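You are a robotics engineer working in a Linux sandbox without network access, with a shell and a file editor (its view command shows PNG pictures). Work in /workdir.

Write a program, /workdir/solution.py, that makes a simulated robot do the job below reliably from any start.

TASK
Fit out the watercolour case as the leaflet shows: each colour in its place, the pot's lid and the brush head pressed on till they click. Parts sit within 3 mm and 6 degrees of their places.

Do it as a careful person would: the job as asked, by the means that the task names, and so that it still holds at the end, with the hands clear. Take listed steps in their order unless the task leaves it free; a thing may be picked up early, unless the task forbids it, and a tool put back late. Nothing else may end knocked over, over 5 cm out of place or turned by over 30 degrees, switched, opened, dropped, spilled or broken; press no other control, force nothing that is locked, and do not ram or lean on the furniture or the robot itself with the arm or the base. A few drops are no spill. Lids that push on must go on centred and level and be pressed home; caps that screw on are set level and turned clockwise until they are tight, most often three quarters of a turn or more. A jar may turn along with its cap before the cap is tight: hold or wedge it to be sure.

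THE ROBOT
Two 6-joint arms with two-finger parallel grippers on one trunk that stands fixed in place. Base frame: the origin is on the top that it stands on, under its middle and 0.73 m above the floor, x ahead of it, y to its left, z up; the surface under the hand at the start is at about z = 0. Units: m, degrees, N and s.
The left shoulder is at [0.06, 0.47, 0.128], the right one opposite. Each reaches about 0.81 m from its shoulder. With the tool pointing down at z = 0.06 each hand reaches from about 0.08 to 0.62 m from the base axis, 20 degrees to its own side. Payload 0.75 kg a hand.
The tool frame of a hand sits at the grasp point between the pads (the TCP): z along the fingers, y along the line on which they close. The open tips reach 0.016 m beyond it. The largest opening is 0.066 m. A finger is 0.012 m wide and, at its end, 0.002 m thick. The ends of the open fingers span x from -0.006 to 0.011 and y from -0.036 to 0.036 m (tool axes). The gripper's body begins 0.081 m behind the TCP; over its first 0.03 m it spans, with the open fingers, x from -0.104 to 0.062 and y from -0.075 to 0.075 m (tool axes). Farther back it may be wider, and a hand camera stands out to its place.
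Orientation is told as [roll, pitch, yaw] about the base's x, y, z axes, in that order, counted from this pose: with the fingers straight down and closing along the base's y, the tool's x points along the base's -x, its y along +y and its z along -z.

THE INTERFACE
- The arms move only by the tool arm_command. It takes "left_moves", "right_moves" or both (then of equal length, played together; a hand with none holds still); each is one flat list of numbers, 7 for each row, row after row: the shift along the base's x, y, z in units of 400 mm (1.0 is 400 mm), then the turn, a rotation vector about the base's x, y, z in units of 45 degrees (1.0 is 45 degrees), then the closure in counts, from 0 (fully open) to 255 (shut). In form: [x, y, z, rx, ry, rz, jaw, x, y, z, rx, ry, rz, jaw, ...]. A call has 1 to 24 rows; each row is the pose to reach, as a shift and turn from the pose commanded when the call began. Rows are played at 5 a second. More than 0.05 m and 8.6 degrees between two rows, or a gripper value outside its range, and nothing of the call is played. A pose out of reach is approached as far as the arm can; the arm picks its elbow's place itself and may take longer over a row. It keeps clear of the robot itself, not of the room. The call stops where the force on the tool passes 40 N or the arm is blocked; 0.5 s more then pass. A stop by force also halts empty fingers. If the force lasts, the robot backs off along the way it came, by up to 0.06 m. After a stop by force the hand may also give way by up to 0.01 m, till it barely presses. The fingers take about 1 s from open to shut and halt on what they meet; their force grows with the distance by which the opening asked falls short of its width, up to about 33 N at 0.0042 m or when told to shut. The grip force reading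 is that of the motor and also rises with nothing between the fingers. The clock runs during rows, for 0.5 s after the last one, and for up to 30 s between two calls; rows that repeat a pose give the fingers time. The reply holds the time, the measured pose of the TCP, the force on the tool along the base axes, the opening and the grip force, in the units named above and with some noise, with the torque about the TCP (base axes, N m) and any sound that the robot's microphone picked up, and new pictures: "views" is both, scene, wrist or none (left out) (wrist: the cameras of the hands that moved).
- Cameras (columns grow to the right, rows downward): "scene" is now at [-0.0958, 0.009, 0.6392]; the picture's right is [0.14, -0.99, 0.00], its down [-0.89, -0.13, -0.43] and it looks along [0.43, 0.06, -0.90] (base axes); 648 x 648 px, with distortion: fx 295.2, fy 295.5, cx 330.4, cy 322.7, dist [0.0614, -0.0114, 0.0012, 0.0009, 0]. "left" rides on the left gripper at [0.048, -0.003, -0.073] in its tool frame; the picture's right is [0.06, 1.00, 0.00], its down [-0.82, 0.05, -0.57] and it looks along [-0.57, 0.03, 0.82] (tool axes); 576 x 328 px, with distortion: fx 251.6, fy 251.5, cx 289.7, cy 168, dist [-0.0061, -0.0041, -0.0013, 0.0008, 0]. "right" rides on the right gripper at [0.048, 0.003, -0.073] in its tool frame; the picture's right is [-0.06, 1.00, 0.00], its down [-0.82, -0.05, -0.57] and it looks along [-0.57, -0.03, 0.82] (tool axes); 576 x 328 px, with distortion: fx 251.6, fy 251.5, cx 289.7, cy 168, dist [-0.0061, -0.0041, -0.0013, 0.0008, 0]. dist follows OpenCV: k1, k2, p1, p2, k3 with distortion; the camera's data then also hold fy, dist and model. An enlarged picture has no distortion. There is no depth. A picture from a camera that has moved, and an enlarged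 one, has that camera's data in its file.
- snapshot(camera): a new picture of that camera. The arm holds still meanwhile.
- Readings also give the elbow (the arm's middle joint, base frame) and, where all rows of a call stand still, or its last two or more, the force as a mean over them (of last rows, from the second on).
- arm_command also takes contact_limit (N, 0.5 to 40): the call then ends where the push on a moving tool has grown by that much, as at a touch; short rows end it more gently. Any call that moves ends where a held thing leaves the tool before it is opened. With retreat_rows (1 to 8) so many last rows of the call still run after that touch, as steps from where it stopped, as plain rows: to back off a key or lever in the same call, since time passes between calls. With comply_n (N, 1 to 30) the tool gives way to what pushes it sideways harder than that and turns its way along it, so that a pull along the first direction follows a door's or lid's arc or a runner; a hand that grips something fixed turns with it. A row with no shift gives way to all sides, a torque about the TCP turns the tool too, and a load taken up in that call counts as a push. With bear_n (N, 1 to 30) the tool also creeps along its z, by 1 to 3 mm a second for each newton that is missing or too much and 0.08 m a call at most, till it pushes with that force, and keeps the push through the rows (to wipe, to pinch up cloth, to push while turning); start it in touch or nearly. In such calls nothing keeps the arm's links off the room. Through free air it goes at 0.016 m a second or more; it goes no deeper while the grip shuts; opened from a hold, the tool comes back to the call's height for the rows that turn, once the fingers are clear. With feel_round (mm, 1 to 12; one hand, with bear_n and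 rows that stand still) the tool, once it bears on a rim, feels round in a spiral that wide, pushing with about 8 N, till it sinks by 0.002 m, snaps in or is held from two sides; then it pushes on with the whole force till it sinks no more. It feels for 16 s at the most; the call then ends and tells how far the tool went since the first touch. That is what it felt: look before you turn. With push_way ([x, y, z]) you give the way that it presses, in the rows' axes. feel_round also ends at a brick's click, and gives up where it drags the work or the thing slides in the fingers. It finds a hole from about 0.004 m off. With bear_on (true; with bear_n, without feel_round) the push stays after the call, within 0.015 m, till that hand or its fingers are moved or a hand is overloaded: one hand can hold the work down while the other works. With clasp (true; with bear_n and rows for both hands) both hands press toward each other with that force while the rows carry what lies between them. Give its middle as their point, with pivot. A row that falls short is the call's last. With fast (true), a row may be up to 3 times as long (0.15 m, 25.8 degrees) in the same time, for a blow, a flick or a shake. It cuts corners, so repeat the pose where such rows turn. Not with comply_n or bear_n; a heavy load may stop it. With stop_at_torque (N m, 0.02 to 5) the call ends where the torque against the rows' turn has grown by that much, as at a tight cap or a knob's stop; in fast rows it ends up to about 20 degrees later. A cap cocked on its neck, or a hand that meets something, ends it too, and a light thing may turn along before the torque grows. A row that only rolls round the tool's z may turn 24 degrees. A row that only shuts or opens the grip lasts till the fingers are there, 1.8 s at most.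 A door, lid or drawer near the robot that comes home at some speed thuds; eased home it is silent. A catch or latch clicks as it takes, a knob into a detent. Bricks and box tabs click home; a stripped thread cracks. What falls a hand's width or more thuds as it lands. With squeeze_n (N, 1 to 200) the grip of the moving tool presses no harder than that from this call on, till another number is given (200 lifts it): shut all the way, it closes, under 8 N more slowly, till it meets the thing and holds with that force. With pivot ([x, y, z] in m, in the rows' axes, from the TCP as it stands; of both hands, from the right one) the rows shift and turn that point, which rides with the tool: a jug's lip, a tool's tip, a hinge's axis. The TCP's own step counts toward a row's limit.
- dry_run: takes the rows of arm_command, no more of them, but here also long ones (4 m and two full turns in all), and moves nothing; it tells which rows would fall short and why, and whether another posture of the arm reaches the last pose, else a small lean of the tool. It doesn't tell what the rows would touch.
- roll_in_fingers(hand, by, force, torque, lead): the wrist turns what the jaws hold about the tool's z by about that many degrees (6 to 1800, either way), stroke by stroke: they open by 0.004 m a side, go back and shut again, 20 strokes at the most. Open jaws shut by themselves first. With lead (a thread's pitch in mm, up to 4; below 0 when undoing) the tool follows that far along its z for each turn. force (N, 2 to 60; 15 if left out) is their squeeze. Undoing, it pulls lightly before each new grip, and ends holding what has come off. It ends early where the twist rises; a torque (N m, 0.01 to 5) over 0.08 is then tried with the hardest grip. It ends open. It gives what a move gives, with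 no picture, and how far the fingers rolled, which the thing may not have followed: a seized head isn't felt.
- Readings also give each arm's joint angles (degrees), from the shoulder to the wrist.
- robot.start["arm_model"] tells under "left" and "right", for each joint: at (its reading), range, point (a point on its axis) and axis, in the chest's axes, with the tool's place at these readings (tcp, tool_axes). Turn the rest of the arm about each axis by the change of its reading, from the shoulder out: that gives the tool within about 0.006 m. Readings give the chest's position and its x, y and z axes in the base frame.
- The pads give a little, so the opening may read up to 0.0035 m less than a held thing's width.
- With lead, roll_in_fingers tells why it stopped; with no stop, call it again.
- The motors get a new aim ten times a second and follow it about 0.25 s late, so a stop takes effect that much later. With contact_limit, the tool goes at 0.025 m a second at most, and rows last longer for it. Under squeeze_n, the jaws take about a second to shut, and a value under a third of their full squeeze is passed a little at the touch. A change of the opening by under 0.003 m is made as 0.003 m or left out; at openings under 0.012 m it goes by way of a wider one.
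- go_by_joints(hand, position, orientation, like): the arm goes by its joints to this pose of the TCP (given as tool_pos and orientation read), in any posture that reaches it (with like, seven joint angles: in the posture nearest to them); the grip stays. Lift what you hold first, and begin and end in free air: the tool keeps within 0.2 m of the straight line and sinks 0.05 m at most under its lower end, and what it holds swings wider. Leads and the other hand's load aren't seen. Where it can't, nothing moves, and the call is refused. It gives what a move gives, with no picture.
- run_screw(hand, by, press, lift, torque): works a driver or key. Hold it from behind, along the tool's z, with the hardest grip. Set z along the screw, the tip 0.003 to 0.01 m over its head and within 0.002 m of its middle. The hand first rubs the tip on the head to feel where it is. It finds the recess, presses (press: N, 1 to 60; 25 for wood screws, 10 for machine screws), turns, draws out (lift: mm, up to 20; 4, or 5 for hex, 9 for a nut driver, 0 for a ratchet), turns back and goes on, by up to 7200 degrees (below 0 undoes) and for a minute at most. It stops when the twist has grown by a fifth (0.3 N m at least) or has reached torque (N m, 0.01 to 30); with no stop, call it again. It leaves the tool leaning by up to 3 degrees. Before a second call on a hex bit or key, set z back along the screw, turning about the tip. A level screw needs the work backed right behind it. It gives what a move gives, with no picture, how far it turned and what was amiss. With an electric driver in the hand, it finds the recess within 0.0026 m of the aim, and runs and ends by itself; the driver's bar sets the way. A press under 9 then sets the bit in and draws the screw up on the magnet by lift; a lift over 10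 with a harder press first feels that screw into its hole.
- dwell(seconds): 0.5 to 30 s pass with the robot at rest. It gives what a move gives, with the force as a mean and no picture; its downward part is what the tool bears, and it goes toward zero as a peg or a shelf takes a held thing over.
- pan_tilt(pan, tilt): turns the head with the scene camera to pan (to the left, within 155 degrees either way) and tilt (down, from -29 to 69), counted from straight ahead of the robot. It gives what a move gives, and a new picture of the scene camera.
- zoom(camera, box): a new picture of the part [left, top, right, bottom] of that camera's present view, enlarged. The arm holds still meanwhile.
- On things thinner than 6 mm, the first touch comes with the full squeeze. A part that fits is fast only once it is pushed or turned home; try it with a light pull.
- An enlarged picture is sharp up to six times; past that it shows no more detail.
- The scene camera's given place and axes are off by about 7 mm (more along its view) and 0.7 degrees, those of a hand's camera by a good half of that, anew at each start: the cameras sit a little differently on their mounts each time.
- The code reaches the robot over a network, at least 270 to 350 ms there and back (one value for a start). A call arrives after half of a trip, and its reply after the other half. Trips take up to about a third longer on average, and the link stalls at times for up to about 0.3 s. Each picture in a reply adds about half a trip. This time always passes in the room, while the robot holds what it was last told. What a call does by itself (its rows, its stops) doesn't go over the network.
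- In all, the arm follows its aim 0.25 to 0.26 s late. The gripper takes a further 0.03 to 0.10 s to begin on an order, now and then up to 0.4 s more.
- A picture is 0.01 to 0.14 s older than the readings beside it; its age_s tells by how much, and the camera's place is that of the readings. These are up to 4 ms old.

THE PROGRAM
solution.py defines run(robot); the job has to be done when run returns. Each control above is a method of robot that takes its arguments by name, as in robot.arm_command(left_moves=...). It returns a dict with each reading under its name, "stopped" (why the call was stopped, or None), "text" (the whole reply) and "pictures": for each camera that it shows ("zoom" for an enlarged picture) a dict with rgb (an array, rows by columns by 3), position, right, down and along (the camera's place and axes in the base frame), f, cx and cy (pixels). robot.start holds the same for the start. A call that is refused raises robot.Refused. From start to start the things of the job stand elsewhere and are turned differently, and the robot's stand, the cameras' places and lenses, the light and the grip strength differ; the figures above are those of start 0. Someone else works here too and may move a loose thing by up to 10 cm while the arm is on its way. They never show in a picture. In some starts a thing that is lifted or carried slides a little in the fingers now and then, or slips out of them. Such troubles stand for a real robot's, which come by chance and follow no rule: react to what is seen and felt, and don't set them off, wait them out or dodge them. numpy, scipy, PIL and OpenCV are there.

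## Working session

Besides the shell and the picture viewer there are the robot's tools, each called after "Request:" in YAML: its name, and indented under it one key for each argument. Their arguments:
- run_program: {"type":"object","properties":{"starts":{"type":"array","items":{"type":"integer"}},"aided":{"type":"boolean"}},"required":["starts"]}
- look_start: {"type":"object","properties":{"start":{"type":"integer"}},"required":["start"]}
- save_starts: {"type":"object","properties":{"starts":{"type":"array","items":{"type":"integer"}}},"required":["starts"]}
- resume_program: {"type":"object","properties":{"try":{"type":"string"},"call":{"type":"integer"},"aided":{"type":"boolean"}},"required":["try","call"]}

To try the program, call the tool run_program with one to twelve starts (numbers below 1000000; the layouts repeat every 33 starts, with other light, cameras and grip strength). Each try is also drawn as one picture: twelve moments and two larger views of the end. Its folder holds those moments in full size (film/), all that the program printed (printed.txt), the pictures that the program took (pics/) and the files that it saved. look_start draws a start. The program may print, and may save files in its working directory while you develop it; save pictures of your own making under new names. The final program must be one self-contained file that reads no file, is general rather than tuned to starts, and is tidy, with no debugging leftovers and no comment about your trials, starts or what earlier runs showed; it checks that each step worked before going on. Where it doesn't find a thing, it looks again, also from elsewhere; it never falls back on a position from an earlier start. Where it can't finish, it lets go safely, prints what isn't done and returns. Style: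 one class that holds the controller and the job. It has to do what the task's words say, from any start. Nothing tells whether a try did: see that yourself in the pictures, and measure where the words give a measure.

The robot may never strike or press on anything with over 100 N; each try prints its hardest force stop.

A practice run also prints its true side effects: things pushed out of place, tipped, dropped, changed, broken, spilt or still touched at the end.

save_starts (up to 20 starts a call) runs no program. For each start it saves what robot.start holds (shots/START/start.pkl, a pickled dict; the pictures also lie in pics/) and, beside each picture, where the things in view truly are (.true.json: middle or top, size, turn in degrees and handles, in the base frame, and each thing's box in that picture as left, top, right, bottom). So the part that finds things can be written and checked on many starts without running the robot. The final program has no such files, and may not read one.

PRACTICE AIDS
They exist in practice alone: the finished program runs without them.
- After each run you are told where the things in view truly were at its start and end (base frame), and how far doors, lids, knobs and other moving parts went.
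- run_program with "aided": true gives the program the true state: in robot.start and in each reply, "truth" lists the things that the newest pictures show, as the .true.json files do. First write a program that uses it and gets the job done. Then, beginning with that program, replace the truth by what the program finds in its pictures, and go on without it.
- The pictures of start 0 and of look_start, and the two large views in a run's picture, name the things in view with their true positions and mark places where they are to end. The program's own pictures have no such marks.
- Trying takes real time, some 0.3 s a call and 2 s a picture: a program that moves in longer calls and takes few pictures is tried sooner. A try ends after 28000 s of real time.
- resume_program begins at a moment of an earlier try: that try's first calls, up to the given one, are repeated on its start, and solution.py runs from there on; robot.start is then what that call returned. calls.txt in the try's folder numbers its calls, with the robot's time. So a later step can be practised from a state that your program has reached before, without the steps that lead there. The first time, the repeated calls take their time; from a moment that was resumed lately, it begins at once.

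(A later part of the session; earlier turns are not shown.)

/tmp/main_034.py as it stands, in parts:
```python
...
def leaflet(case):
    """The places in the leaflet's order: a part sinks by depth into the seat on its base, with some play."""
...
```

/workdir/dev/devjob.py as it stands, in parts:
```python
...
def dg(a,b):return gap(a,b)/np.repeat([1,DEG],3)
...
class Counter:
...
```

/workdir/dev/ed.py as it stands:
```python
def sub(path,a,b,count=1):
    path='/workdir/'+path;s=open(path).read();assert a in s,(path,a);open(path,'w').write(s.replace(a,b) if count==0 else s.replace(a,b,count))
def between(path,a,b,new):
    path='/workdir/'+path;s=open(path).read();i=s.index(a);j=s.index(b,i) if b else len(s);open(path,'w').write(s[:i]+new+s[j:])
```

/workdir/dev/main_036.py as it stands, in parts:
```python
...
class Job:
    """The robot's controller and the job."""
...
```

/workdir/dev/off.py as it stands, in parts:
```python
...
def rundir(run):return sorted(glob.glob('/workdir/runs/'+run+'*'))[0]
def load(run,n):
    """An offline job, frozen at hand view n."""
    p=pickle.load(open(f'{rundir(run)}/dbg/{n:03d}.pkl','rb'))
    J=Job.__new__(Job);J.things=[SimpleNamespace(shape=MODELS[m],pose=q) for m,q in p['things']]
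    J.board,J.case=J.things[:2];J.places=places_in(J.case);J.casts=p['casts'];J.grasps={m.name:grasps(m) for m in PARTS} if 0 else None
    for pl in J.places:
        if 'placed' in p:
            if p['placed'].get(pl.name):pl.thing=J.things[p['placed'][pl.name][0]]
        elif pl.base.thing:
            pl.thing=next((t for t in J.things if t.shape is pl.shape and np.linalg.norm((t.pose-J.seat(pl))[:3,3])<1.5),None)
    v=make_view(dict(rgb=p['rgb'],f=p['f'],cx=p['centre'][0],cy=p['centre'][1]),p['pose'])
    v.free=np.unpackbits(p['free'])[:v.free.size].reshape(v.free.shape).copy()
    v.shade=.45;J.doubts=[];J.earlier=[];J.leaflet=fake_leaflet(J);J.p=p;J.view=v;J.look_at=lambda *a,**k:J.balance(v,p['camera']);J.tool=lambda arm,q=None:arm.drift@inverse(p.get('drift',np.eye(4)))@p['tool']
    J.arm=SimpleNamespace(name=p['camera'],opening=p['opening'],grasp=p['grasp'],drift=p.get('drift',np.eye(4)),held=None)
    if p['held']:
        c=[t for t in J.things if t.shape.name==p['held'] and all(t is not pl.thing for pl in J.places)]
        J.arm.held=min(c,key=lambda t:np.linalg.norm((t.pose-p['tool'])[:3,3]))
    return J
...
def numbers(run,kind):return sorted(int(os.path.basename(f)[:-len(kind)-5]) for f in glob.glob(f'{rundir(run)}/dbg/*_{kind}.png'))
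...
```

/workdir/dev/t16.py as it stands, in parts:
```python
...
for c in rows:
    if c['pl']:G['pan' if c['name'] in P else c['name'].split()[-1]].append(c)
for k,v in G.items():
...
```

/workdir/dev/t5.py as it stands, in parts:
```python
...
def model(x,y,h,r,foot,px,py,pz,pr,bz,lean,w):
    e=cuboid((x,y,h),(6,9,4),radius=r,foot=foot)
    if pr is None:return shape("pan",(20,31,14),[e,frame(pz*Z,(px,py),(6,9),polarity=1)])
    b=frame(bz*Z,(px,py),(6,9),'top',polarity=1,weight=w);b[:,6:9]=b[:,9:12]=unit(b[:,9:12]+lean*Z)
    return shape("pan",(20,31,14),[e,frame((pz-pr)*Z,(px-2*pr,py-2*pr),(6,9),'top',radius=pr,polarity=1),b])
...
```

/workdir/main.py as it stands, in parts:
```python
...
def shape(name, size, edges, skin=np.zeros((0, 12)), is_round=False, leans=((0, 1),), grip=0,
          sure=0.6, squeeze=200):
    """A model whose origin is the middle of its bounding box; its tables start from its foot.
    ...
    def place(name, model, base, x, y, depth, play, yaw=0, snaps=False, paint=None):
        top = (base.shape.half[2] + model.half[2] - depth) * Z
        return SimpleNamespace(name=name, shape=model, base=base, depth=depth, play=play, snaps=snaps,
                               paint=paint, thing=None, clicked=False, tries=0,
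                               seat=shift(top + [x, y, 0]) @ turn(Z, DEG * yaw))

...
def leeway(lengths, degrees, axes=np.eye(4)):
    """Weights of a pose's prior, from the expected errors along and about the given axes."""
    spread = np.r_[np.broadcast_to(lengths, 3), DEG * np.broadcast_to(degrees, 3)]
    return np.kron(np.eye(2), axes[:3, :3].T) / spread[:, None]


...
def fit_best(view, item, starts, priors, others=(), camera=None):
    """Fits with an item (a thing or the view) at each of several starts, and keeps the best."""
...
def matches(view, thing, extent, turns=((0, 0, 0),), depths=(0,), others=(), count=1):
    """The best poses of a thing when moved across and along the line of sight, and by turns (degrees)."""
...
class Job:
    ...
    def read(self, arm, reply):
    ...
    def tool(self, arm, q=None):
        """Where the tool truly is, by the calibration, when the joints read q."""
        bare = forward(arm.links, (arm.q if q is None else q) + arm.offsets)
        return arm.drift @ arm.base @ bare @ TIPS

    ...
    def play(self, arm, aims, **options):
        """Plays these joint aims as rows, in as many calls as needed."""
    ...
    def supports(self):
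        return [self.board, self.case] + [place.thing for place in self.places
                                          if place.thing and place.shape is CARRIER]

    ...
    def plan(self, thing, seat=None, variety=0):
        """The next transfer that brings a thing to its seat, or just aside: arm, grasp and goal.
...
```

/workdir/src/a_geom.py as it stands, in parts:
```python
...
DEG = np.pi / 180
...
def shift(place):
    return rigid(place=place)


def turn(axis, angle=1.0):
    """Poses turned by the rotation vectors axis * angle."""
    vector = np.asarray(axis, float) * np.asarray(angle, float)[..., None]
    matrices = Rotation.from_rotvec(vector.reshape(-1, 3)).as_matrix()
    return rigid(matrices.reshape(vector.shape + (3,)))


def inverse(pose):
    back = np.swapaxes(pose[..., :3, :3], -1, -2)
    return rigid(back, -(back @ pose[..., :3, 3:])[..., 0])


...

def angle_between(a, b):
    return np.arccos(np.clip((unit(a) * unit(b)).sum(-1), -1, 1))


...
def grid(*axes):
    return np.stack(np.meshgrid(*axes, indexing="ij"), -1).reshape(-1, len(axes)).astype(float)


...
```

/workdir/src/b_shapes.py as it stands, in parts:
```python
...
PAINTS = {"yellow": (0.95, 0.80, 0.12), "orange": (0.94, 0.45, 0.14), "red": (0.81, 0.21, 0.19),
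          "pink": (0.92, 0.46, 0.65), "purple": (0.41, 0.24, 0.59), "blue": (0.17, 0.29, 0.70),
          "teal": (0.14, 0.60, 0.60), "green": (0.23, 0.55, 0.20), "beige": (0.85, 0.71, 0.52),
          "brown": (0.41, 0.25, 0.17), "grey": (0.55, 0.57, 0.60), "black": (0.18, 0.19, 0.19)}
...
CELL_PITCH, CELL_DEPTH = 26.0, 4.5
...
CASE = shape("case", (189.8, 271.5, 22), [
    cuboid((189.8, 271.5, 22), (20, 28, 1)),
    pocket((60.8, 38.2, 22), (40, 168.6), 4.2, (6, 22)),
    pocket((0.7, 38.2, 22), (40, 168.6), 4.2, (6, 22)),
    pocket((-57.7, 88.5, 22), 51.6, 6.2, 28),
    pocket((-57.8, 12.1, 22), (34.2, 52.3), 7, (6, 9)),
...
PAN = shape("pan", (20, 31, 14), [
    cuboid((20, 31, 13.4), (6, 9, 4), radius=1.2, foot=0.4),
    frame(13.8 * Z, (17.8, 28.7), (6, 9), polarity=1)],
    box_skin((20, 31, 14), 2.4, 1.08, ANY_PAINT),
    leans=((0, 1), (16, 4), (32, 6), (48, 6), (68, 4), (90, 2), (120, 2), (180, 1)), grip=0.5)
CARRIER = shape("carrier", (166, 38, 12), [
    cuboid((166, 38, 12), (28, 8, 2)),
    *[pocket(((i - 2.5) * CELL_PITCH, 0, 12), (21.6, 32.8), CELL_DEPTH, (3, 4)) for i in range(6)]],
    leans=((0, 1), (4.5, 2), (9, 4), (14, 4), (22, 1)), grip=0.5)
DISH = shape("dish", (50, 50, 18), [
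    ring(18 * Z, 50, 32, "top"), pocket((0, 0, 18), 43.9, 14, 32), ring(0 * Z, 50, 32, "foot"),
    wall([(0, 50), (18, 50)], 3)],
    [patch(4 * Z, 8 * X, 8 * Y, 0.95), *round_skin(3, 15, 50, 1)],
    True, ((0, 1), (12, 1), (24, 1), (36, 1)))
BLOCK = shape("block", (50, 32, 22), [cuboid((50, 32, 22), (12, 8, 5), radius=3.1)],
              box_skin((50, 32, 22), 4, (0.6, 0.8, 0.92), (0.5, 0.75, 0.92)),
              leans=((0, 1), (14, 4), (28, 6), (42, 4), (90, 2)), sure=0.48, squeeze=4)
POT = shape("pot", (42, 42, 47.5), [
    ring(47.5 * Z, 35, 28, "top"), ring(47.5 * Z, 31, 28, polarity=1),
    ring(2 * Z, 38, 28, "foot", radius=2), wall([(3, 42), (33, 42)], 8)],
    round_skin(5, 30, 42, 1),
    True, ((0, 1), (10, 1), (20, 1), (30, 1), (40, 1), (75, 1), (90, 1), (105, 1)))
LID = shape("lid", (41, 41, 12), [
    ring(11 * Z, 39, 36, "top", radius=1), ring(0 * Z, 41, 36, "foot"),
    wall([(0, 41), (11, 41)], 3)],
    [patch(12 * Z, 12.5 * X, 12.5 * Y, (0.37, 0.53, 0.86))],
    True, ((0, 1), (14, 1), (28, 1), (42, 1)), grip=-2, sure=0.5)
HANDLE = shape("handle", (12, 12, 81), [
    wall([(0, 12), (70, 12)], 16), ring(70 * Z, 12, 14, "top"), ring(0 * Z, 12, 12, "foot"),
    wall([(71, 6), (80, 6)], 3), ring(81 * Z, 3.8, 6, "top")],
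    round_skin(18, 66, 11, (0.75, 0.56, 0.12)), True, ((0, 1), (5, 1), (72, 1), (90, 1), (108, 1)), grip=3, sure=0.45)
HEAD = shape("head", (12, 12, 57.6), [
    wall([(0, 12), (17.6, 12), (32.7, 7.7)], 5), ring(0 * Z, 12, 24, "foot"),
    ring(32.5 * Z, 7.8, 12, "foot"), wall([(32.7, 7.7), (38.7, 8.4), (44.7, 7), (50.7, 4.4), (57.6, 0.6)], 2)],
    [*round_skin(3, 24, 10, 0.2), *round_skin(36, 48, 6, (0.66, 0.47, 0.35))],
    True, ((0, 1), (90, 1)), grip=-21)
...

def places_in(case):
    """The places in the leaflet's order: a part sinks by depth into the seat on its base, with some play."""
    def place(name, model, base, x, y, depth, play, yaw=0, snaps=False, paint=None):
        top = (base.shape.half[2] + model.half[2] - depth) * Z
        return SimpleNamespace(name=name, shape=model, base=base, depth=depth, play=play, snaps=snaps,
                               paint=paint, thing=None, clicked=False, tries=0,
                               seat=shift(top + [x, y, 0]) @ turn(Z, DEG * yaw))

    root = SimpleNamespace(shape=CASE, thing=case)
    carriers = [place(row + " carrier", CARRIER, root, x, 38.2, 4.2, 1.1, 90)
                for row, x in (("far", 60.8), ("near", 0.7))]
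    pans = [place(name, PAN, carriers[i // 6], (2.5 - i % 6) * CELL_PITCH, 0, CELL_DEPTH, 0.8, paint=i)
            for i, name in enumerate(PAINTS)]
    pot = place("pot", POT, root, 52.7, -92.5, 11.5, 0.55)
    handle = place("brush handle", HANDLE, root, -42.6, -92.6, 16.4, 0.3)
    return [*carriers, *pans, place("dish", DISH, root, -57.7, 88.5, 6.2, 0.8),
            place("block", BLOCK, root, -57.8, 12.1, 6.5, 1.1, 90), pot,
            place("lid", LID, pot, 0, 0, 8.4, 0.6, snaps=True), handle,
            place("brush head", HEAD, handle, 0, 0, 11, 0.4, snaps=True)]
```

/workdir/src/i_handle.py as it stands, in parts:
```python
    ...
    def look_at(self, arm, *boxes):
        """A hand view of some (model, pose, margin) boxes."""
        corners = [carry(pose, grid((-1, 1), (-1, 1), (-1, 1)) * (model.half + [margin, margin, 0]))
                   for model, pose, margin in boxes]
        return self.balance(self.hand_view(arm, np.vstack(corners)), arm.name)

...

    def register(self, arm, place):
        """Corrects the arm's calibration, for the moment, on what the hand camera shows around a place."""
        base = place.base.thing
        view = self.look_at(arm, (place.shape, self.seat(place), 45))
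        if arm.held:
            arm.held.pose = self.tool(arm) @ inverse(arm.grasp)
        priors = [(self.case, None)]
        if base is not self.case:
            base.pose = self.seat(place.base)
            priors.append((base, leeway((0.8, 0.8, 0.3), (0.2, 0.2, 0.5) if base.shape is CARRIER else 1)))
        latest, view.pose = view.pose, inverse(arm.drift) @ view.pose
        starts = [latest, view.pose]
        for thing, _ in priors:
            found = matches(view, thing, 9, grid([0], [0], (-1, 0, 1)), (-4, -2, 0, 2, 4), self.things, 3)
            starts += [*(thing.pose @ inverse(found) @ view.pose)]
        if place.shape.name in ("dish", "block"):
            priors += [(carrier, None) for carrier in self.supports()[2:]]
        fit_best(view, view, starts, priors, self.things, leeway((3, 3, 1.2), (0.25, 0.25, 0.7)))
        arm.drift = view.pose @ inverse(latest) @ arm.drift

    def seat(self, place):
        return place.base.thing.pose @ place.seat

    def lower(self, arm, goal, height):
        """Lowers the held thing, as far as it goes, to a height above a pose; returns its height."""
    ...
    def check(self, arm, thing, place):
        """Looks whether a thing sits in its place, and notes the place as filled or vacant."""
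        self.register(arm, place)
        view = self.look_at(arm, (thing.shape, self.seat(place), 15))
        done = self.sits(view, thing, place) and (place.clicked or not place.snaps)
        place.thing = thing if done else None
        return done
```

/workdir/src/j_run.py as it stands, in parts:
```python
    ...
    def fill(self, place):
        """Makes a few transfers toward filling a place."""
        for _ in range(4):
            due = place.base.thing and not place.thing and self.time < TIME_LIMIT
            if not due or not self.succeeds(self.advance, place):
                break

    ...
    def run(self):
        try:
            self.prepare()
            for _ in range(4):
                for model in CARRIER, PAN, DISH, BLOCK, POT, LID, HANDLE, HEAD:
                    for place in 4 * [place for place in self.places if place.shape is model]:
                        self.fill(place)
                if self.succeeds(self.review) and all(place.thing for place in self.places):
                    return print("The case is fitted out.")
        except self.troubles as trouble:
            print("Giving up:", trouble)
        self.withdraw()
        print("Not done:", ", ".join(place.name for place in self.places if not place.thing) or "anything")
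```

View /tmp/a.png

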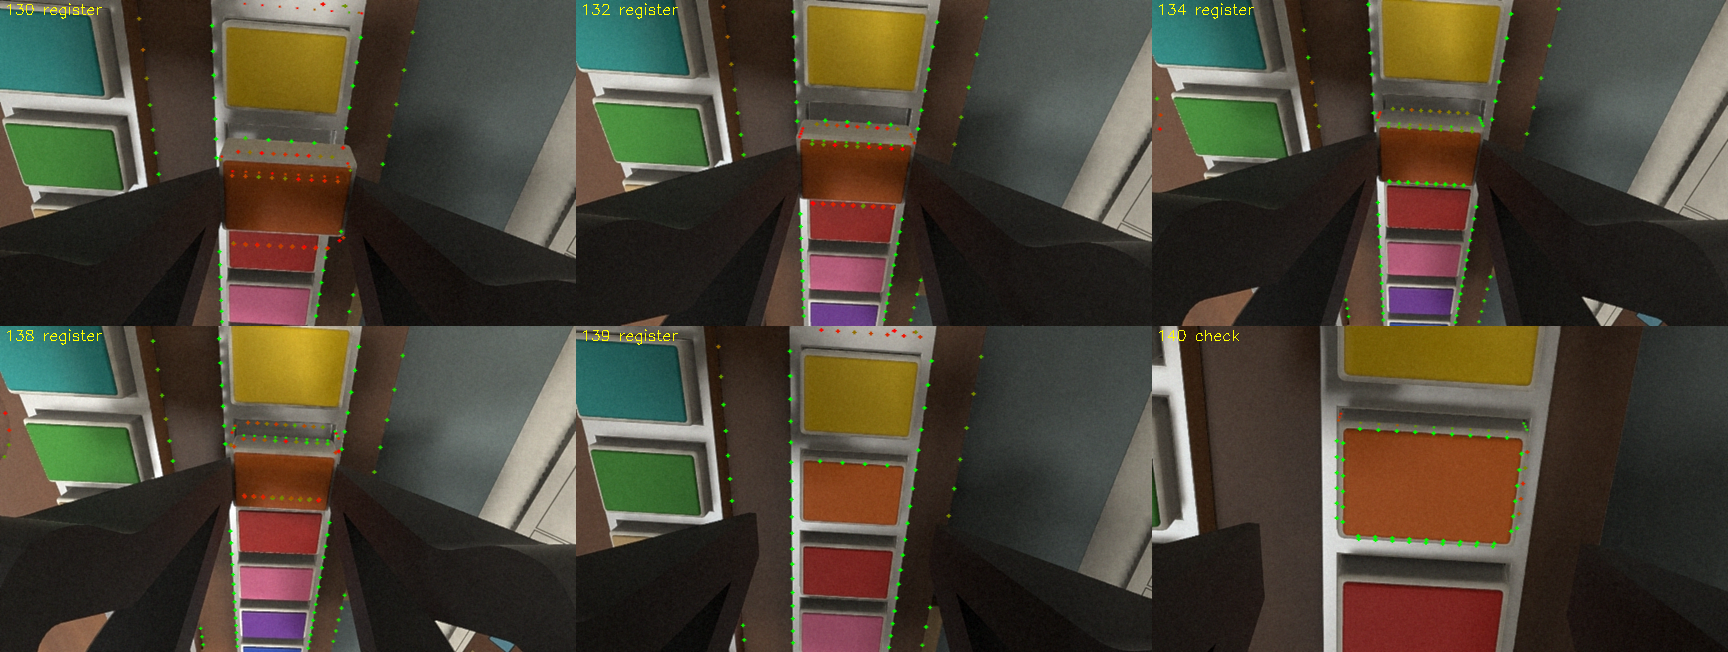

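```bash
cd /workdir/dev; cat > /tmp/e1.py <<'EOF'
from ed import *
between('src/i_handle.py','    def register(self','    def seat(self','''    def register(self, arm, place):
        """Corrects the arm's calibration, for the moment, on what the hand camera shows around a place."""
        seat = self.seat(place)
        view = self.look_at(arm, (place.shape, seat, 45))
        if arm.held:
            arm.held.pose = self.tool(arm) @ inverse(arm.grasp)
        priors = [(self.case, None)]
        for other in self.places:
            beside = other.shape is PAN and other.thing and 0 < distance(self.seat(other), seat) < 30
            if other is place.base or beside:
                other.thing.pose = self.seat(other)
                degrees = (0.2, 0.2, 0.5) if other.shape is CARRIER else 1
                priors.append((other.thing, leeway((0.8, 0.8, 0.3), degrees)))
        latest, view.pose = view.pose, inverse(arm.drift) @ view.pose
        starts = [latest, view.pose]
        for thing, _ in priors:
            found = matches(view, thing, 9, grid([0], [0], (-1, 0, 1)), (-4, -2, 0, 2, 4), self.things, 3)
            starts += [*(thing.pose @ inverse(found) @ view.pose)]
        if place.shape.name in ("dish", "block"):
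            priors += [(carrier, None) for carrier in self.supports()[2:]]
        fit_best(view, view, starts, priors, self.things, leeway((3, 3, 1.2), (0.25, 0.25, 0.7)))
        arm.drift = view.pose @ inverse(latest) @ arm.drift

''')
sub('src/i_handle.py','0 < distance(self.seat(other), seat) < 30','10 < distance(self.seat(other), seat) < 30')
sub('src/a_geom.py','def angle_between(','''def distance(pose, other):
    return np.linalg.norm((pose - other)[..., :3, 3], axis=-1)


def angle_between(''')
EOF
PYTHONPATH=. python3 /tmp/e1.py; cd ..; grep -n "distance" src/*.py | grep -v "def distance" | cut -c1-150; grep -n "apart(\|np.linalg.norm((" src/*.py | cut -c1-170
```

```text
src/d_gripper.py:104:        distance = np.sqrt((beyond.clip(0) ** 2).sum(2)) + np.minimum(beyond.max(2), 0)
src/d_gripper.py:105:        room[near] = np.minimum(room[near], (distance - points[:, 3]).min(1, initial=40))
src/f_detect.py:176:    def view_from_side(self, point, distance):
src/f_detect.py:180:            tools = self.viewpoints(arm, point, distance)
src/f_detect.py:191:    def inspect(self, point, distance, follow_up=True):
src/f_detect.py:193:        arm = self.view_from_side(point, distance)
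src/f_detect.py:195:            view = self.hand_view(arm, point + 0.45 * distance * grid((-1, 1), (-1, 1), [0]))
src/f_detect.py:196:            for doubt in self.collect([(self.balance(view, arm.name), point)], 0.35 * distance)[:2]:
src/f_detect.py:198:                    self.inspect(doubt.pose[:3, 3], 0.8 * distance, False)
src/h_calibrate.py:4:    def viewpoints(self, arm, target, distance):
src/h_calibrate.py:7:        in_view = carry(tools @ arm.mount, distance * unit(np.array([[0, -0.3, 1.0]])))[:, 0]
src/h_calibrate.py:27:        tools = np.vstack([self.viewpoints(arm, target, distance)[:14]
src/h_calibrate.py:28:                           for target in targets for distance in (215, 260)])
src/h_calibrate.py:40:            distances = np.linalg.norm(postures - postures[chosen], axis=1)
src/h_calibrate.py:41:            novelty = np.minimum(novelty, distances) if tried else distances
src/i_handle.py:97:            beside = other.shape is PAN and other.thing and 10 < distance(self.seat(other), seat) < 30
src/a_geom.py:69:    return np.linalg.norm((pose - other)[..., :3, 3], axis=-1)
src/c_vision.py:294:def apart(thing, other):
src/c_vision.py:295:    return np.linalg.norm((thing.pose - other.pose)[:3, 3])
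src/e_job.py:118:        lever = np.linalg.norm((self.tool(arm, q)[:3, 3] - arm.links.shoulder)[:2])
src/f_detect.py:119:        expected = any(thing.shape is PAN and apart(thing, pan) < 15 for thing in self.earlier)
src/f_detect.py:167:                    other.shape is model and is_likely(other) and apart(other, thing) < 5
src/f_detect.py:217:            taken = any(apart(thing, hint) < 12 for thing in self.things)
src/i_handle.py:82:            if thing.match > 0.55 and np.linalg.norm((thing.pose - before)[:3, 3]) < 2:
src/j_run.py:15:            return min(loose, key=lambda thing: np.linalg.norm((thing.pose - seat)[:3, 3]), default=None)
src/j_run.py:55:        if not blocker and np.linalg.norm((thing.pose - seat)[:3, 3]) < 6:
```

```bash
cd /workdir/dev; cat > /tmp/e1.py <<'EOF'
from ed import *
sub('src/a_geom.py','''def distance(pose, other):
    return np.linalg.norm((pose - other)[..., :3, 3], axis=-1)''','''def apart(pose, other):
    return np.linalg.norm((pose - other)[:3, 3])''')
sub('src/c_vision.py','''

def apart(thing, other):
    return np.linalg.norm((thing.pose - other.pose)[:3, 3])
''','')
sub('src/i_handle.py','distance(self.seat(other), seat)','apart(self.seat(other), seat)')
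sub('src/f_detect.py','apart(thing, pan)','apart(thing.pose, pan.pose)')
sub('src/f_detect.py','apart(other, thing)','apart(other.pose, thing.pose)')
sub('src/f_detect.py','apart(thing, hint)','apart(thing.pose, hint.pose)')
sub('src/i_handle.py','np.linalg.norm((thing.pose - before)[:3, 3])','apart(thing.pose, before)')
sub('src/j_run.py','''            seat = self.seat(place)
            return min(loose, key=lambda thing: np.linalg.norm((thing.pose - seat)[:3, 3]), default=None)''','''            return min(loose, key=lambda thing: apart(thing.pose, self.seat(place)), default=None)''')
sub('src/j_run.py','''        if not blocker and np.linalg.norm((thing.pose - seat)[:3, 3]) < 6:
            if self.check(plan.arm, thing, place):
                return''','''        if not blocker and apart(thing.pose, seat) < 6 and self.check(plan.arm, thing, place):
            return''')
between('src/b_shapes.py','def places_in(','','''def places_in(case):
    """The places, each with its step in the leaflet.

    A part sinks by depth into the seat on its base, where it has some play.
    """
    def place(step, name, model, base, x, y, depth, play, yaw=0, snaps=False, paint=None):
        top = (base.shape.half[2] + model.half[2] - depth) * Z
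        return SimpleNamespace(step=step, name=name, shape=model, base=base, depth=depth, play=play,
                               snaps=snaps, paint=paint, thing=None, clicked=False, tries=0,
                               seat=shift(top + [x, y, 0]) @ turn(Z, DEG * yaw))

    root = SimpleNamespace(shape=CASE, thing=case)
    carriers = [place(2, row + " carrier", CARRIER, root, x, 38.2, 4.2, 1.1, 90)
                for row, x in (("far", 60.8), ("near", 0.7))]
    pans = [place(3 + i // 6, name + " pan", PAN, carriers[i // 6], (2.5 - i % 6) * CELL_PITCH, 0,
                  CELL_DEPTH, 0.8, paint=i) for i, name in enumerate(PAINTS)]
    dish = place(5, "dish", DISH, root, -57.7, 88.5, 6.2, 0.8)
    block = place(5, "block", BLOCK, root, -57.8, 12.1, 6.5, 1.1, 90)
    pot = place(6, "pot", POT, root, 52.7, -92.5, 11.5, 0.55)
    lid = place(7, "lid", LID, pot, 0, 0, 8.4, 0.6, snaps=True)
    handle = place(8, "brush handle", HANDLE, root, -42.6, -92.6, 16.4, 0.3)
    head = place(9, "brush head", HEAD, handle, 0, 0, 11, 0.4, snaps=True)
    return [*carriers, *pans, dish, block, pot, lid, handle, head]
''')
sub('src/j_run.py','''                for model in CARRIER, PAN, DISH, BLOCK, POT, LID, HANDLE, HEAD:
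                    for place in 4 * [place for place in self.places if place.shape is model]:
                        self.fill(place)
''','''                for step in sorted({place.step for place in self.places}):
                    for place in 5 * [place for place in self.places if place.step == step]:
                        self.fill(place)
''')
sub('dev/off.py',"if p['placed'].get(pl.name):pl.thing=J.things[p['placed'][pl.name][0]]","k=p['placed'].get(pl.name) or p['placed'].get(pl.name[:-4])\n            if k:pl.thing=J.things[k[0]]")
sub('dev/t16.py',"c['name'] in P","c['name'].split()[0] in P")
EOF
PYTHONPATH=. python3 /tmp/e1.py; cd ..; ./build.sh; cd dev; cat t17.py | head -40
```

```text
from off import *
import old_main,main
for run in sorted(glob.glob('../runs/034_*')):
    run=run[8:]
    for n in numbers(run,'register'):
        p=pickle.load(open(f'{rundir(run)}/dbg/{n:03d}.pkl','rb'))
        if p['tag'] not in sys.argv[1:]:continue
        out=[]
        for F in(old_main.Job.register,Job.register):
            J=load(run,n);pl=[x for x in J.places if x.name==p['tag']][0];T=J.tool(J.arm);d0=J.arm.drift
            if J.arm.held is None and pl.thing is None:pass
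            old_main.CARRIER=CARRIER
            F(J,J.arm,pl);T=J.tool(J.arm);out.append(dg(T,inverse(J.arm.drift)@T)[:3].round(1))
        print(run[4:],n,'held' if J.arm.held else 'free',*out,round(J.case.match,2))
```

```bash
cd /workdir/dev; cat > t19.py <<'EOF'
from off import *
import main_036,main
main_036.CARRIER=CARRIER
D=[]
for run in sorted(glob.glob('../runs/036_*'))[int(sys.argv[1])::2]:
    run=run[8:]
    for n in numbers(run,'register'):
        p=pickle.load(open(f'{rundir(run)}/dbg/{n:03d}.pkl','rb'))
        if p['tag'] not in PAINTS:continue
        out=[]
        for F in(main_036.Job.register,Job.register):
            J=load(run,n);pl=[x for x in J.places if x.name==p['tag']+' pan'][0]
            F(J,J.arm,pl);T=J.tool(J.arm);S=J.seat(pl)
            out.append((inverse(S)@T)[:3,3])
        d=out[1]-out[0];D.append(d)
        if np.abs(d).max()>.5:print(run[4:],n,p['tag'],'held' if J.arm.held else 'free',d.round(1),dg(T,inverse(J.arm.drift)@T)[:3].round(1),round(pl.base.thing.match,2),flush=True)
D=np.array(D);print(len(D),D.mean(0),np.median(np.abs(D),0),np.percentile(np.abs(D),90,axis=0))
EOF
(python3 t19.py 0 > /tmp/o0 2>&1 &) ; python3 t19.py 1 > /tmp/o1 2>&1; sleep 10; cat /tmp/o0 /tmp/o1
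```

```text
start35 123 black held [0.5 0.  0.2] [ 0.4 -1.7 -0.7] 0.38
start35 130 orange held [-4.3 -0.   0.1] [ 0.6 -1.6 -1.5] 0.55
start35 132 orange held [-5.4  0.   0.5] [ 0.3 -1.6 -0.9] 0.57
start35 134 orange held [-5.3  0.1  0.8] [ 0.6 -1.8 -0.9] 0.52
start35 136 orange held [-5.6 -0.   0.4] [ 0.6 -2.  -1.3] 0.61
start35 138 orange held [-1.7  0.   0.2] [ 0.6 -2.  -1.2] 0.61
start35 139 orange free [-3.6 -0.   0. ] [ 0.4 -1.7 -1.5] 0.68
start35 142 orange free [-8.6 -0.   0.1] [ 0.3 -2.  -1.4] 0.67
start37 46 orange free [0.5 0.  0.1] [ 0.1 -2.3 -1.7] 0.69
start37 55 red free [-0.7 -0.  -0.3] [ 0.4 -2.3 -1.7] 0.68
start37 117 black held [-0.7  0.1 -0. ] [ 0.3 -1.6 -1.1] 0.44
start40 54 red held [-1.   0.  -0.1] [ 0.3  0.7 -1.5] 0.64
start40 55 red free [ 3.  -0.   0.1] [ 0.5  1.2 -1.3] 0.68
start40 65 red free [-0.5 -0.1 -0.3] [ 0.8  0.  -0.8] 0.7
start40 76 purple held [-0.9 -0.  -0.5] [ 1.  -0.7 -1.3] 0.55
start40 85 blue held [-0.3 -0.5 -1.5] [ 1.2 -0.7 -1. ] 0.43
start40 121 grey free [-0.5 -0.1  0.1] [ 1.5 -1.  -0.7] 0.62
154 [-0.25 -0.01  0.04] [0.04 0.01 0.06] [0.51 0.07 0.26]
start36 63 orange held [-0.5 -0.  -0.1] [ 0.  -1.4 -0.6] 0.7
start36 75 pink held [-0.6 -0.1 -0.2] [ 1.  -2.3 -0.7] 0.64
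start36 91 blue held [-1.   0.  -0.2] [ 0.3 -2.4 -0.9] 0.41
start39 52 orange free [-0.3 -0.1 -0.6] [ 0.6 -0.9 -1.2] 0.69
start39 70 purple held [-2.1 -0.1  0.3] [ 0.6 -2.4 -0.4] 0.48
start39 116 grey held [-0.6 -0.  -0. ] [ 0.7 -2.  -0.5] 0.58
start41 76 blue held [-0.3 -0.2  0.7] [ 0.  -1.4 -0.3] 0.49
start44 99 pink held [0.6 0.  0.4] [ 1.7 -1.2 -0.2] 0.58
start44 127 green held [0.7 0.  0.1] [ 1.3 -1.1 -0.7] 0.63
148 [-0.06 -0.01  0.03] [0.03 0.01 0.04] [0.3  0.05 0.22]
```

```bash
cd /workdir/runs; grep -hE "(CHECK|REVIEW) (dish)" 036_*/log.txt | cut -d' ' -f3- ; grep -hE "(CHECK|REVIEW) (block)" 036_*/log.txt | cut -d' ' -f3-; cd ../dev; cat t18.py; python3 t18.py 034 2>&1 | grep -E "dish" | head -30
```

```text
CHECK dish True 0.76 [ 0.5 -0.7  1.4  0.1  0.4 -0. ]
REVIEW dish False 0.79 [-1.3 -1.2  2.8 -0.8 -0.6  0. ]
CHECK dish True 0.82 [ 1.2 -0.7  2.  -0.1  0.4 -0. ]
CHECK dish True 0.87 [ 0.3 -0.4  1.2  0.2  0.1 -0.1]
REVIEW dish True 0.84 [ 0.3 -0.4  0.4  0.1 -0.6  0. ]
CHECK dish True 0.83 [ 0.5 -0.4  1.2  0.4  0.1 -0. ]
REVIEW dish False 0.80 [-1.3 -1.2  2.6 -1.  -0.6 -0.1]
CHECK dish True 0.75 [ 0.6 -0.3  1.1  0.2  0.2  0. ]
CHECK dish False 0.61 [ 3.9 -2.3  1.1 -0.1 -2.   0.1]
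CHECK dish True 0.81 [ 0.  -0.9  0.8  0.2  0.3 -0.1]
REVIEW dish True 0.79 [ 0.2 -0.6  0.2  0.2 -0.5  0. ]
CHECK dish True 0.75 [-0.5 -0.3  2.3 -1.2  0.5 -0. ]
REVIEW dish False 0.77 [-1.1  0.1  2.5  1.3 -0.4 -0.1]
CHECK dish True 0.81 [ 0.3  0.6  1.2 -0.1 -0.2 -0. ]
CHECK dish False 0.84 [ 0.3  0.2  2.6 -1.4 -1.2 -0.1]
CHECK dish False 0.81 [ 0.4  0.2  2.4 -1.7 -1.4 -0. ]
CHECK dish True 0.84 [ 0.5  0.4  1.6  0.1  0.4 -0. ]
REVIEW dish False 0.76 [-1.1 -1.1  3.3 -0.8 -0.  -0.1]
CHECK dish True 0.79 [ 0.8  0.3  0.8  0.   0.1 -0. ]
CHECK dish True 0.81 [-0.2 -0.1  0.9 -0.   0.   0. ]
REVIEW dish True 0.85 [ 0.  -0.1  0.1  0.2 -0.5  0. ]
CHECK dish True 0.77 [-0.3 -0.7  2.1 -0.8  0.5 -0.1]
REVIEW dish False 0.78 [-1.6 -0.8  3.3 -0.7 -0.1  0.1]
CHECK dish True 0.82 [ 0.9 -0.   1.3  0.   0.4 -0. ]
CHECK block True 0.86 [-0.5  0.7  0.1  0.1  0.3 -0.1]
REVIEW block True 0.63 [-0.7  0.8 -0.1 -0.1 -0.  -0. ]
CHECK block True 0.85 [ 0.4 -0.4  0.3 -0.2  0.2  0. ]
REVIEW block False 0.69 [-1.4  0.2  3.2  2.5  6.1  1. ]
CHECK block True 0.78 [ 0.8 -0.3  0.5 -0.  -0.1  0.2]
CHECK block True 0.80 [ 0.7  0.3  0.3  0.5 -0.2 -0.1]
REVIEW block False 0.71 [-1.1  0.5  3.3  2.6  6.4  1.1]
CHECK block True 0.79 [ 1.   0.3  0.5  0.3 -0.  -0. ]
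CHECK block True 0.81 [-0.1  0.1  0.3 -0.1 -0.1 -0. ]
REVIEW block True 0.63 [ 0.  -0.   0.1 -0.3 -0.  -0.3]
CHECK block True 0.81 [ 0.7  0.5  0.7 -0.1 -0.2  0.1]
REVIEW block False 0.66 [-0.8 -0.   3.  -2.5  6.2 -0.5]
CHECK block True 0.67 [ 0.8  0.4  0.3 -0.3 -0.2  0.3]
CHECK block True 0.82 [ 0.2 -0.1  0.6  0.3 -0.1  0.1]
REVIEW block True 0.61 [ 0.  -0.3 -0.  -0.  -0.   0.1]
CHECK block True 0.80 [-0.5  0.1  0.1  0.1 -0.1  0.3]
REVIEW block True 0.63 [-0.3  0.2 -0.1  0.  -0.2  0.1]
CHECK block True 0.86 [ 0.9 -0.1  1.  -0.4 -0.2 -0. ]
REVIEW block True 0.64 [ 0.8 -0.5  0.1 -0.  -0.  -0.1]
from off import *
import main,re
def measure(J,v,thing,pl):
    got={};fb=main.fit_best
    def spy(v,item,*a,**k):fb(v,item,*a,**k);got['pose']=item.pose
    main.fit_best=spy
    try:r=J.sits(v,thing,pl)
    finally:main.fit_best=fb
    return r,dg(nearest_twin(thing.shape,got['pose'],J.seat(pl)),J.seat(pl)).round(1)
if __name__=='__main__':
  tot=0
  for run in sorted(sum([glob.glob(f'../runs/{a}*') for a in sys.argv[1:]],[])):
    run=run[8:];log=open(rundir(run)+'/log.txt').read()
    for n,name,res,rest in re.findall(r'^(\d+) \d+s CHECK (.*?) (True|False) (.*)',log,re.M):
        J=load(run,int(n));pl=[x for x in J.places if x.name==name][0];seat=J.seat(pl)
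        t=min([t for t in J.things if t.shape is pl.shape],key=lambda t:np.linalg.norm((t.pose-seat)[:3,3]));t.paints=np.zeros((2,12))
        r,e=measure(J,J.look_at(),t,pl);tot+=1
        if str(r)!=res or not r:print(run,n,name,res,rest[:42],'->',r,round(t.match,2),e)
    J=scene_job(run,99999)
    for pl in J.places:
        if not pl.thing:
            c=[t for t in J.loose() if t.shape is pl.shape]
            if c and pl.base.thing and 'REVIEW' in log:pl.thing=c[0];c[0].pose=J.seat(pl)
    names=re.findall(r'^\d+ \d+s REVIEW (.*?) (True|False) (.*)',log,re.M)
    if not names:continue
    pics=sorted(int(f.split('_')[0]) for f in os.listdir(J.r+'/pics') if f.endswith('zoom.png'))
    V=[v for v in (scene_pic(J,n) for n in pics[-24:]) if v is not None][-16:]
    for (name,res,rest),v in zip(names[-16:],V):
        pl=[x for x in J.places if x.name==name][0];r,e=measure(J,v,pl.thing,pl);tot+=1
        if str(r)!=res or not r or name=='dish':print(run,'REVIEW',name,res,rest[:42],'->',r,round(pl.thing.match,2),e)
  print(tot)
```

```bash
cd /workdir; python3 -m pyflakes main.py 2>&1 | head -3; python3 -m pycodestyle --version 2>&1 | head -1; awk 'length>110{print FILENAME":"FNR": "length}' src/*.py; python3 - <<'EOF'
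import ast,re,collections
s=open('main.py').read();t=ast.parse(s)
names=collections.Counter(re.findall(r'[A-Za-z_]\w*',s))
print([n for n,c in names.items() if c==1 and any(isinstance(x,(ast.FunctionDef)) and x.name==n or isinstance(x,ast.Name) and x.id==n and isinstance(x.ctx,ast.Store) or isinstance(x,ast.Attribute) and x.attr==n and isinstance(x.ctx,ast.Store) or isinstance(x,ast.keyword) and x.arg==n for x in ast.walk(t))])
for f in ast.walk(t):
    if isinstance(f,ast.FunctionDef):
        st={x.id for x in ast.walk(f) if isinstance(x,ast.Name) and isinstance(x.ctx,ast.Store)}|{a.arg for a in f.args.args}
        ld={x.id for x in ast.walk(f) if isinstance(x,ast.Name) and isinstance(x.ctx,ast.Load)}
        u=st-ld-{'_'}
        if u:print(f.name,u)
EOF
grep -n "limits\|\.hand\b" src/*.py | cut -c1-120
```

```text
python3.13: No module named pyflakes
python3.13: No module named pycodestyle
src/b_shapes.py:187: 118
src/b_shapes.py:190: 111
src/e_job.py:22: 114
src/e_job.py:50: 112
src/e_job.py:241: 114
src/f_detect.py:19: 111
src/g_plan.py:62: 115
src/g_plan.py:104: 111
src/h_calibrate.py:33: 112
src/i_handle.py:173: 111
src/i_handle.py:176: 115
['indexing', 'limits', 'borderMode', 'flags', 'dtype', 'initial', '__init__', 'views', 'loss', 'x_scale', 'squeeze_n']
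tool {'self'}
joints {'self'}
rows {'self'}
standing_out {'self'}
seat {'self'}
note {'self'}
src/a_geom.py:114:        limits=np.sort(DEG * np.array(model["range"])[moving] * signs[:, None]))
src/a_geom.py:124:                        + links.fore * fore[..., :3, 2] + links.hand * tool[..., :3, 2])
src/a_geom.py:130:    x, y, z = np.moveaxis(tool[..., :3, 3] - links.hand * tool[..., :3, 2] - links.shoulder, -1, 0)
src/f_detect.py:110:    def off_limits(self, place):
src/f_detect.py:136:            if self.off_limits(spot.place) or self.overlaps(spot.view, spot.place, others + sure):
```

```bash
cd /workdir/runs; for f in 0[23]*/log.txt; do awk -v F=$f '/== plan/{name=$5" "$6" "$7; np++} /took/{nt++} /TROUBLE.*(left the tool|not where|closed to|not seen)/{print F, $2, "plan#"np, "take#"nt, name, "|", $4,$5,$6,$7,$8,$9,$10,$11,$12,$13}' $f; done | cut -c1-170; awk '$1>=119 && $1<=126' 036_start37/log.txt | grep -v state | cut -c1-130
```

```text
023_start1/log.txt 158s plan#1 take#1 far carrier right | stopped in row 7 (right hand): the held thing left
023_start1/log.txt 345s plan#4 take#4 far carrier left | stopped in row 6 (left hand): the held thing left
023_start1/log.txt 532s plan#9 take#6 near carrier left | the carrier is not where it was   
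023_start1/log.txt 706s plan#12 take#8 yellow left final | the pan is not where it was   
023_start1/log.txt 748s plan#13 take#8 yellow left final | the pan is not where it was   
023_start1/log.txt 788s plan#14 take#8 yellow left final | the pan is not where it was   
023_start1/log.txt 828s plan#15 take#8 yellow left final | the pan is not where it was   
023_start1/log.txt 866s plan#16 take#8 yellow left final | the pan is not where it was   
023_start1/log.txt 904s plan#17 take#8 yellow left final | the pan is not where it was   
023_start1/log.txt 1058s plan#20 take#10 red left final | the pan is not where it was   
023_start1/log.txt 1164s plan#22 take#11 red left final | the pan is not where it was   
023_start1/log.txt 1205s plan#23 take#11 red left final | the pan is not where it was   
023_start1/log.txt 1246s plan#24 take#11 red left final | the pan is not where it was   
023_start1/log.txt 1295s plan#25 take#11 pink left stage | the pan is not where it was   
023_start1/log.txt 1342s plan#26 take#11 pink left stage | the pan is not where it was   
023_start1/log.txt 1389s plan#27 take#11 pink left stage | the pan is not where it was   
023_start1/log.txt 1471s plan#29 take#12 pink left final | the pan is not where it was   
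023_start1/log.txt 1511s plan#30 take#12 pink left final | the pan is not where it was   
023_start1/log.txt 1616s plan#32 take#13 blue left final | the pan is not where it was   
023_start1/log.txt 1966s plan#36 take#16 teal left final | the pan is not where it was   
023_start1/log.txt 4018s plan#38 take#17 green left final | the pan is not where it was   
023_start1/log.txt 4631s plan#41 take#19 beige left final | the pan is not where it was   
023_start1/log.txt 4678s plan#42 take#19 beige left final | the pan is not where it was   
023_start1/log.txt 4724s plan#43 take#19 beige left final | the pan is not where it was   
023_start1/log.txt 4768s plan#44 take#19 beige left final | the pan is not where it was   
023_start1/log.txt 4809s plan#45 take#19 beige left final | the pan is not where it was   
023_start1/log.txt 4848s plan#46 take#19 beige left final | the pan is not where it was   
023_start1/log.txt 5272s plan#52 take#23 grey left final | the pan is not where it was   
023_start1/log.txt 5687s plan#60 take#29 block left final | the fingers closed to 21 mm on the block 
023_start1/log.txt 5757s plan#61 take#30 block left final | the fingers closed to 22 mm on the block 
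023_start1/log.txt 5822s plan#62 take#31 block left final | the fingers closed to 21 mm on the block 
023_start1/log.txt 5886s plan#63 take#32 block left final | the fingers closed to 21 mm on the block 
024_start5/log.txt 1038s plan#4 take#3 red left final | the pan is not where it was   
024_start5/log.txt 1877s plan#11 take#4 blue left final | the pan is not where it was   
025_start1/log.txt 293s plan#3 take#2 pot right final | the pot is not where it was   
025_start3/log.txt 153s plan#1 take#1 block right final | the fingers closed to 44 mm on the block 
025_start3/log.txt 398s plan#4 take#3 lid right final | the lid is not where it was   
025_start3/log.txt 441s plan#5 take#3 lid right final | the lid is not where it was   
025_start3/log.txt 590s plan#7 take#4 lid right final | the lid is not where it was   
025_start4/log.txt 171s plan#1 take#1 block right final | the fingers closed to 27 mm on the block 
025_start4/log.txt 354s plan#4 take#3 pot right final | the pot is not where it was   
026_start1/log.txt 463s plan#5 take#3 brush head right | the head is not where it was   
026_start1/log.txt 496s plan#6 take#3 brush head right | the head is not where it was   
026_start3/log.txt 718s plan#5 take#3 brush head right | the head is not where it was   
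026_start3/log.txt 748s plan#6 take#3 brush head right | the head is not where it was   
026_start4/log.txt 352s plan#6 take#3 brush head right | the head is not where it was   
026_start4/log.txt 388s plan#7 take#3 brush head right | the head is not where it was   
026_start6/log.txt 395s plan#4 take#3 brush head right | the head is not where it was   
026_start6/log.txt 427s plan#5 take#3 brush head right | the head is not where it was   
028_start7/log.txt 729s plan#7 take#6 brush head right | stopped in row 3 (right hand): the held thing left
028_start7/log.txt 825s plan#8 take#7 brush head right | stopped in row 3 (right hand): the held thing left
029_start0/log.txt 1016s plan#13 take#12 brown left final | the pan is not where it was   
029_start0/log.txt 1461s plan#14 take#12 black left final | the pan is not where it was   
029_start0/log.txt 1582s plan#15 take#12 brown left final | the pan is not where it was   
029_start0/log.txt 1786s plan#17 take#13 black left final | the pan is not where it was   
029_start0/log.txt 1927s plan#18 take#13 brown left final | the pan is not where it was   
029_start3/log.txt 270s plan#3 take#3 near carrier right | stopped in row 6 (right hand): the held thing left
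029_start3/log.txt 1845s plan#23 take#21 dish left final | stopped in row 6 (left hand): the held thing left
029_start3/log.txt 2388s plan#33 take#28 pot right final | the pot is not where it was   
029_start6/log.txt 487s plan#5 take#4 orange left final | the pan is not where it was   
030_start0/log.txt 1059s plan#17 take#14 grey left final | the pan is not where it was   
030_start0/log.txt 1268s plan#21 take#17 grey left final | the pan is not where it was   
030_start10/log.txt 1079s plan#18 take#17 dish right stage | the dish is not where it was   
030_start10/log.txt 1348s plan#23 take#21 lid right final | the lid is not where it was   
030_start10/log.txt 1378s plan#24 take#21 lid right final | the lid is not where it was   
030_start10/log.txt 1409s plan#25 take#21 lid right final | the lid is not where it was   
030_start10/log.txt 1439s plan#26 take#21 lid right final | the lid is not where it was   
030_start10/log.txt 1592s plan#29 take#23 lid right final | the lid is not where it was   
030_start11/log.txt 458s plan#6 take#6 red left final | the fingers closed to 0 mm on the pan 
030_start11/log.txt 1166s plan#16 take#16 red left final | the fingers closed to 0 mm on the pan 
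030_start11/log.txt 1205s plan#17 take#16 red left final | the pan is not where it was   
030_start11/log.txt 1304s plan#18 take#17 red left final | the fingers closed to 0 mm on the pan 
030_start11/log.txt 1794s plan#26 take#24 red left final | the fingers closed to 0 mm on the pan 
030_start2/log.txt 384s plan#3 take#3 near carrier right | stopped in row 6 (right hand): the held thing left
030_start2/log.txt 594s plan#5 take#5 near carrier left | the fingers closed to 0 mm on the carrier 
030_start5/log.txt 1228s plan#28 take#20 blue left final | the pan is not where it was   
030_start7/log.txt 234s plan#2 take#2 near carrier right | the fingers closed to 0 mm on the carrier 
030_start9/log.txt 226s plan#1 take# far carrier right | the carrier is not where it was   
033_start0/log.txt 1578s plan#26 take#23 brush handle left | the handle is not where it was   
033_start1/log.txt 166s plan#1 take#1 far carrier right | stopped in row 21 (right hand): the held thing left
033_start1/log.txt 229s plan#2 take#2 near carrier left | the fingers closed to 2 mm on the carrier 
033_start1/log.txt 1167s plan#20 take#19 pot right final | the pot is not where it was   
033_start1/log.txt 1229s plan#21 take#19 pot right final | the pot is not where it was   
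033_start1/log.txt 1292s plan#22 take#19 pot right final | the pot is not where it was   
033_start1/log.txt 2082s plan#25 take#21 pot right final | the pot is not where it was   
033_start5/log.txt 992s plan#18 take#16 beige left final | the pan is not where it was   
033_start6/log.txt 655s plan#10 take#9 teal left final | the pan is not where it was   
034_start10/log.txt 210s plan#2 take#2 far carrier left | the fingers closed to 0 mm on the carrier 
034_start42/log.txt 891s plan#8 take#5 yellow left stage | the fingers closed to 0 mm on the pan 
034_start42/log.txt 1178s plan#12 take#8 purple left stage | the pan is not where it was   
034_start42/log.txt 1400s plan#17 take#9 teal left stage | the pan is not where it was   
036_start35/log.txt 565s plan#6 take#5 orange left stage | the pan is not where it was   
036_start36/log.txt 176s plan#1 take#1 far carrier right | the fingers closed to 0 mm on the carrier 
036_start37/log.txt 209s plan#1 take#1 far carrier right | stopped in row 13 (right hand): the held thing left
036_start37/log.txt 1091s plan#17 take#17 dish left final | stopped in row 6 (left hand): the held thing left
119 1046s   reg 0.38 0.45 [ 0.13 -1.5  -1.01 -0.08 -0.12 -0.02] base [-0.13 -0.45 -0.04]
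119 1057s   plunge False 6 h 4.7 [-0.2  0.4  0.6  0.4 -0.2] -> [ 0.6 -0.8  3.5] f [ 0. -1.  5.]
119 1062s   rub 2.20 [ 0.9 -0.4  3.7 -0.2 -0.3  0.1] f [ 1. -0.  6.]
119 1067s   rub 3 [-1.2  1.  -1.2  0.4  0.3  0. ] f [-1.  2.  2.]
120 1073s   reg 0.40 0.62 [-0.45 -1.39 -1.01 -0.22 -0.34  0.09] base [-0.43  0.81  0.13]
121 1073s CHECK black True 0.76 [ 0.4  0.3 -0.5  0.6 -0.1  0.2] grey black 0.24
121 1073s == plan dish left final 2.35 lean [8. 7.] [204. -68.  21.] [298. 127.  40.]
122 1080s refind 0.81 [ 0.3  2.   1.1 -0.2  1.1  0.1]
122 1091s STOPPED stopped in row 6 (left hand): the held thing left the tool; the commanded pose is now the measured one
122 1091s took 0.00 50.00
122 1091s TROUBLE stopped in row 6 (left hand): the held thing left the tool; the commanded pose is now the measured one
122 1104s survey [('stand', 0.47), ('lid', 0.66)] missing []
122 1104s == plan dish left final 2.36 lean [8. 7.] [207. -67.  21.] [298. 127.  40.]
123 1140s refind 0.84 [ 0.5  1.8  1.  -0.2  0.9 -0. ]
123 1156s took 48.60 50.00
124 1159s   grasp 0.73 [-0.47  0.14 -0.16 -0.13 -0.04  0.02]
125 1159s   reg 0.34 0.34 [-1.22 -0.61 -0.53 -0.02  0.07 -0.4 ]
126 1162s   grasp 0.76 [-0.01  0.03 -0.02 -0.06 -0.06  0.01]
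```

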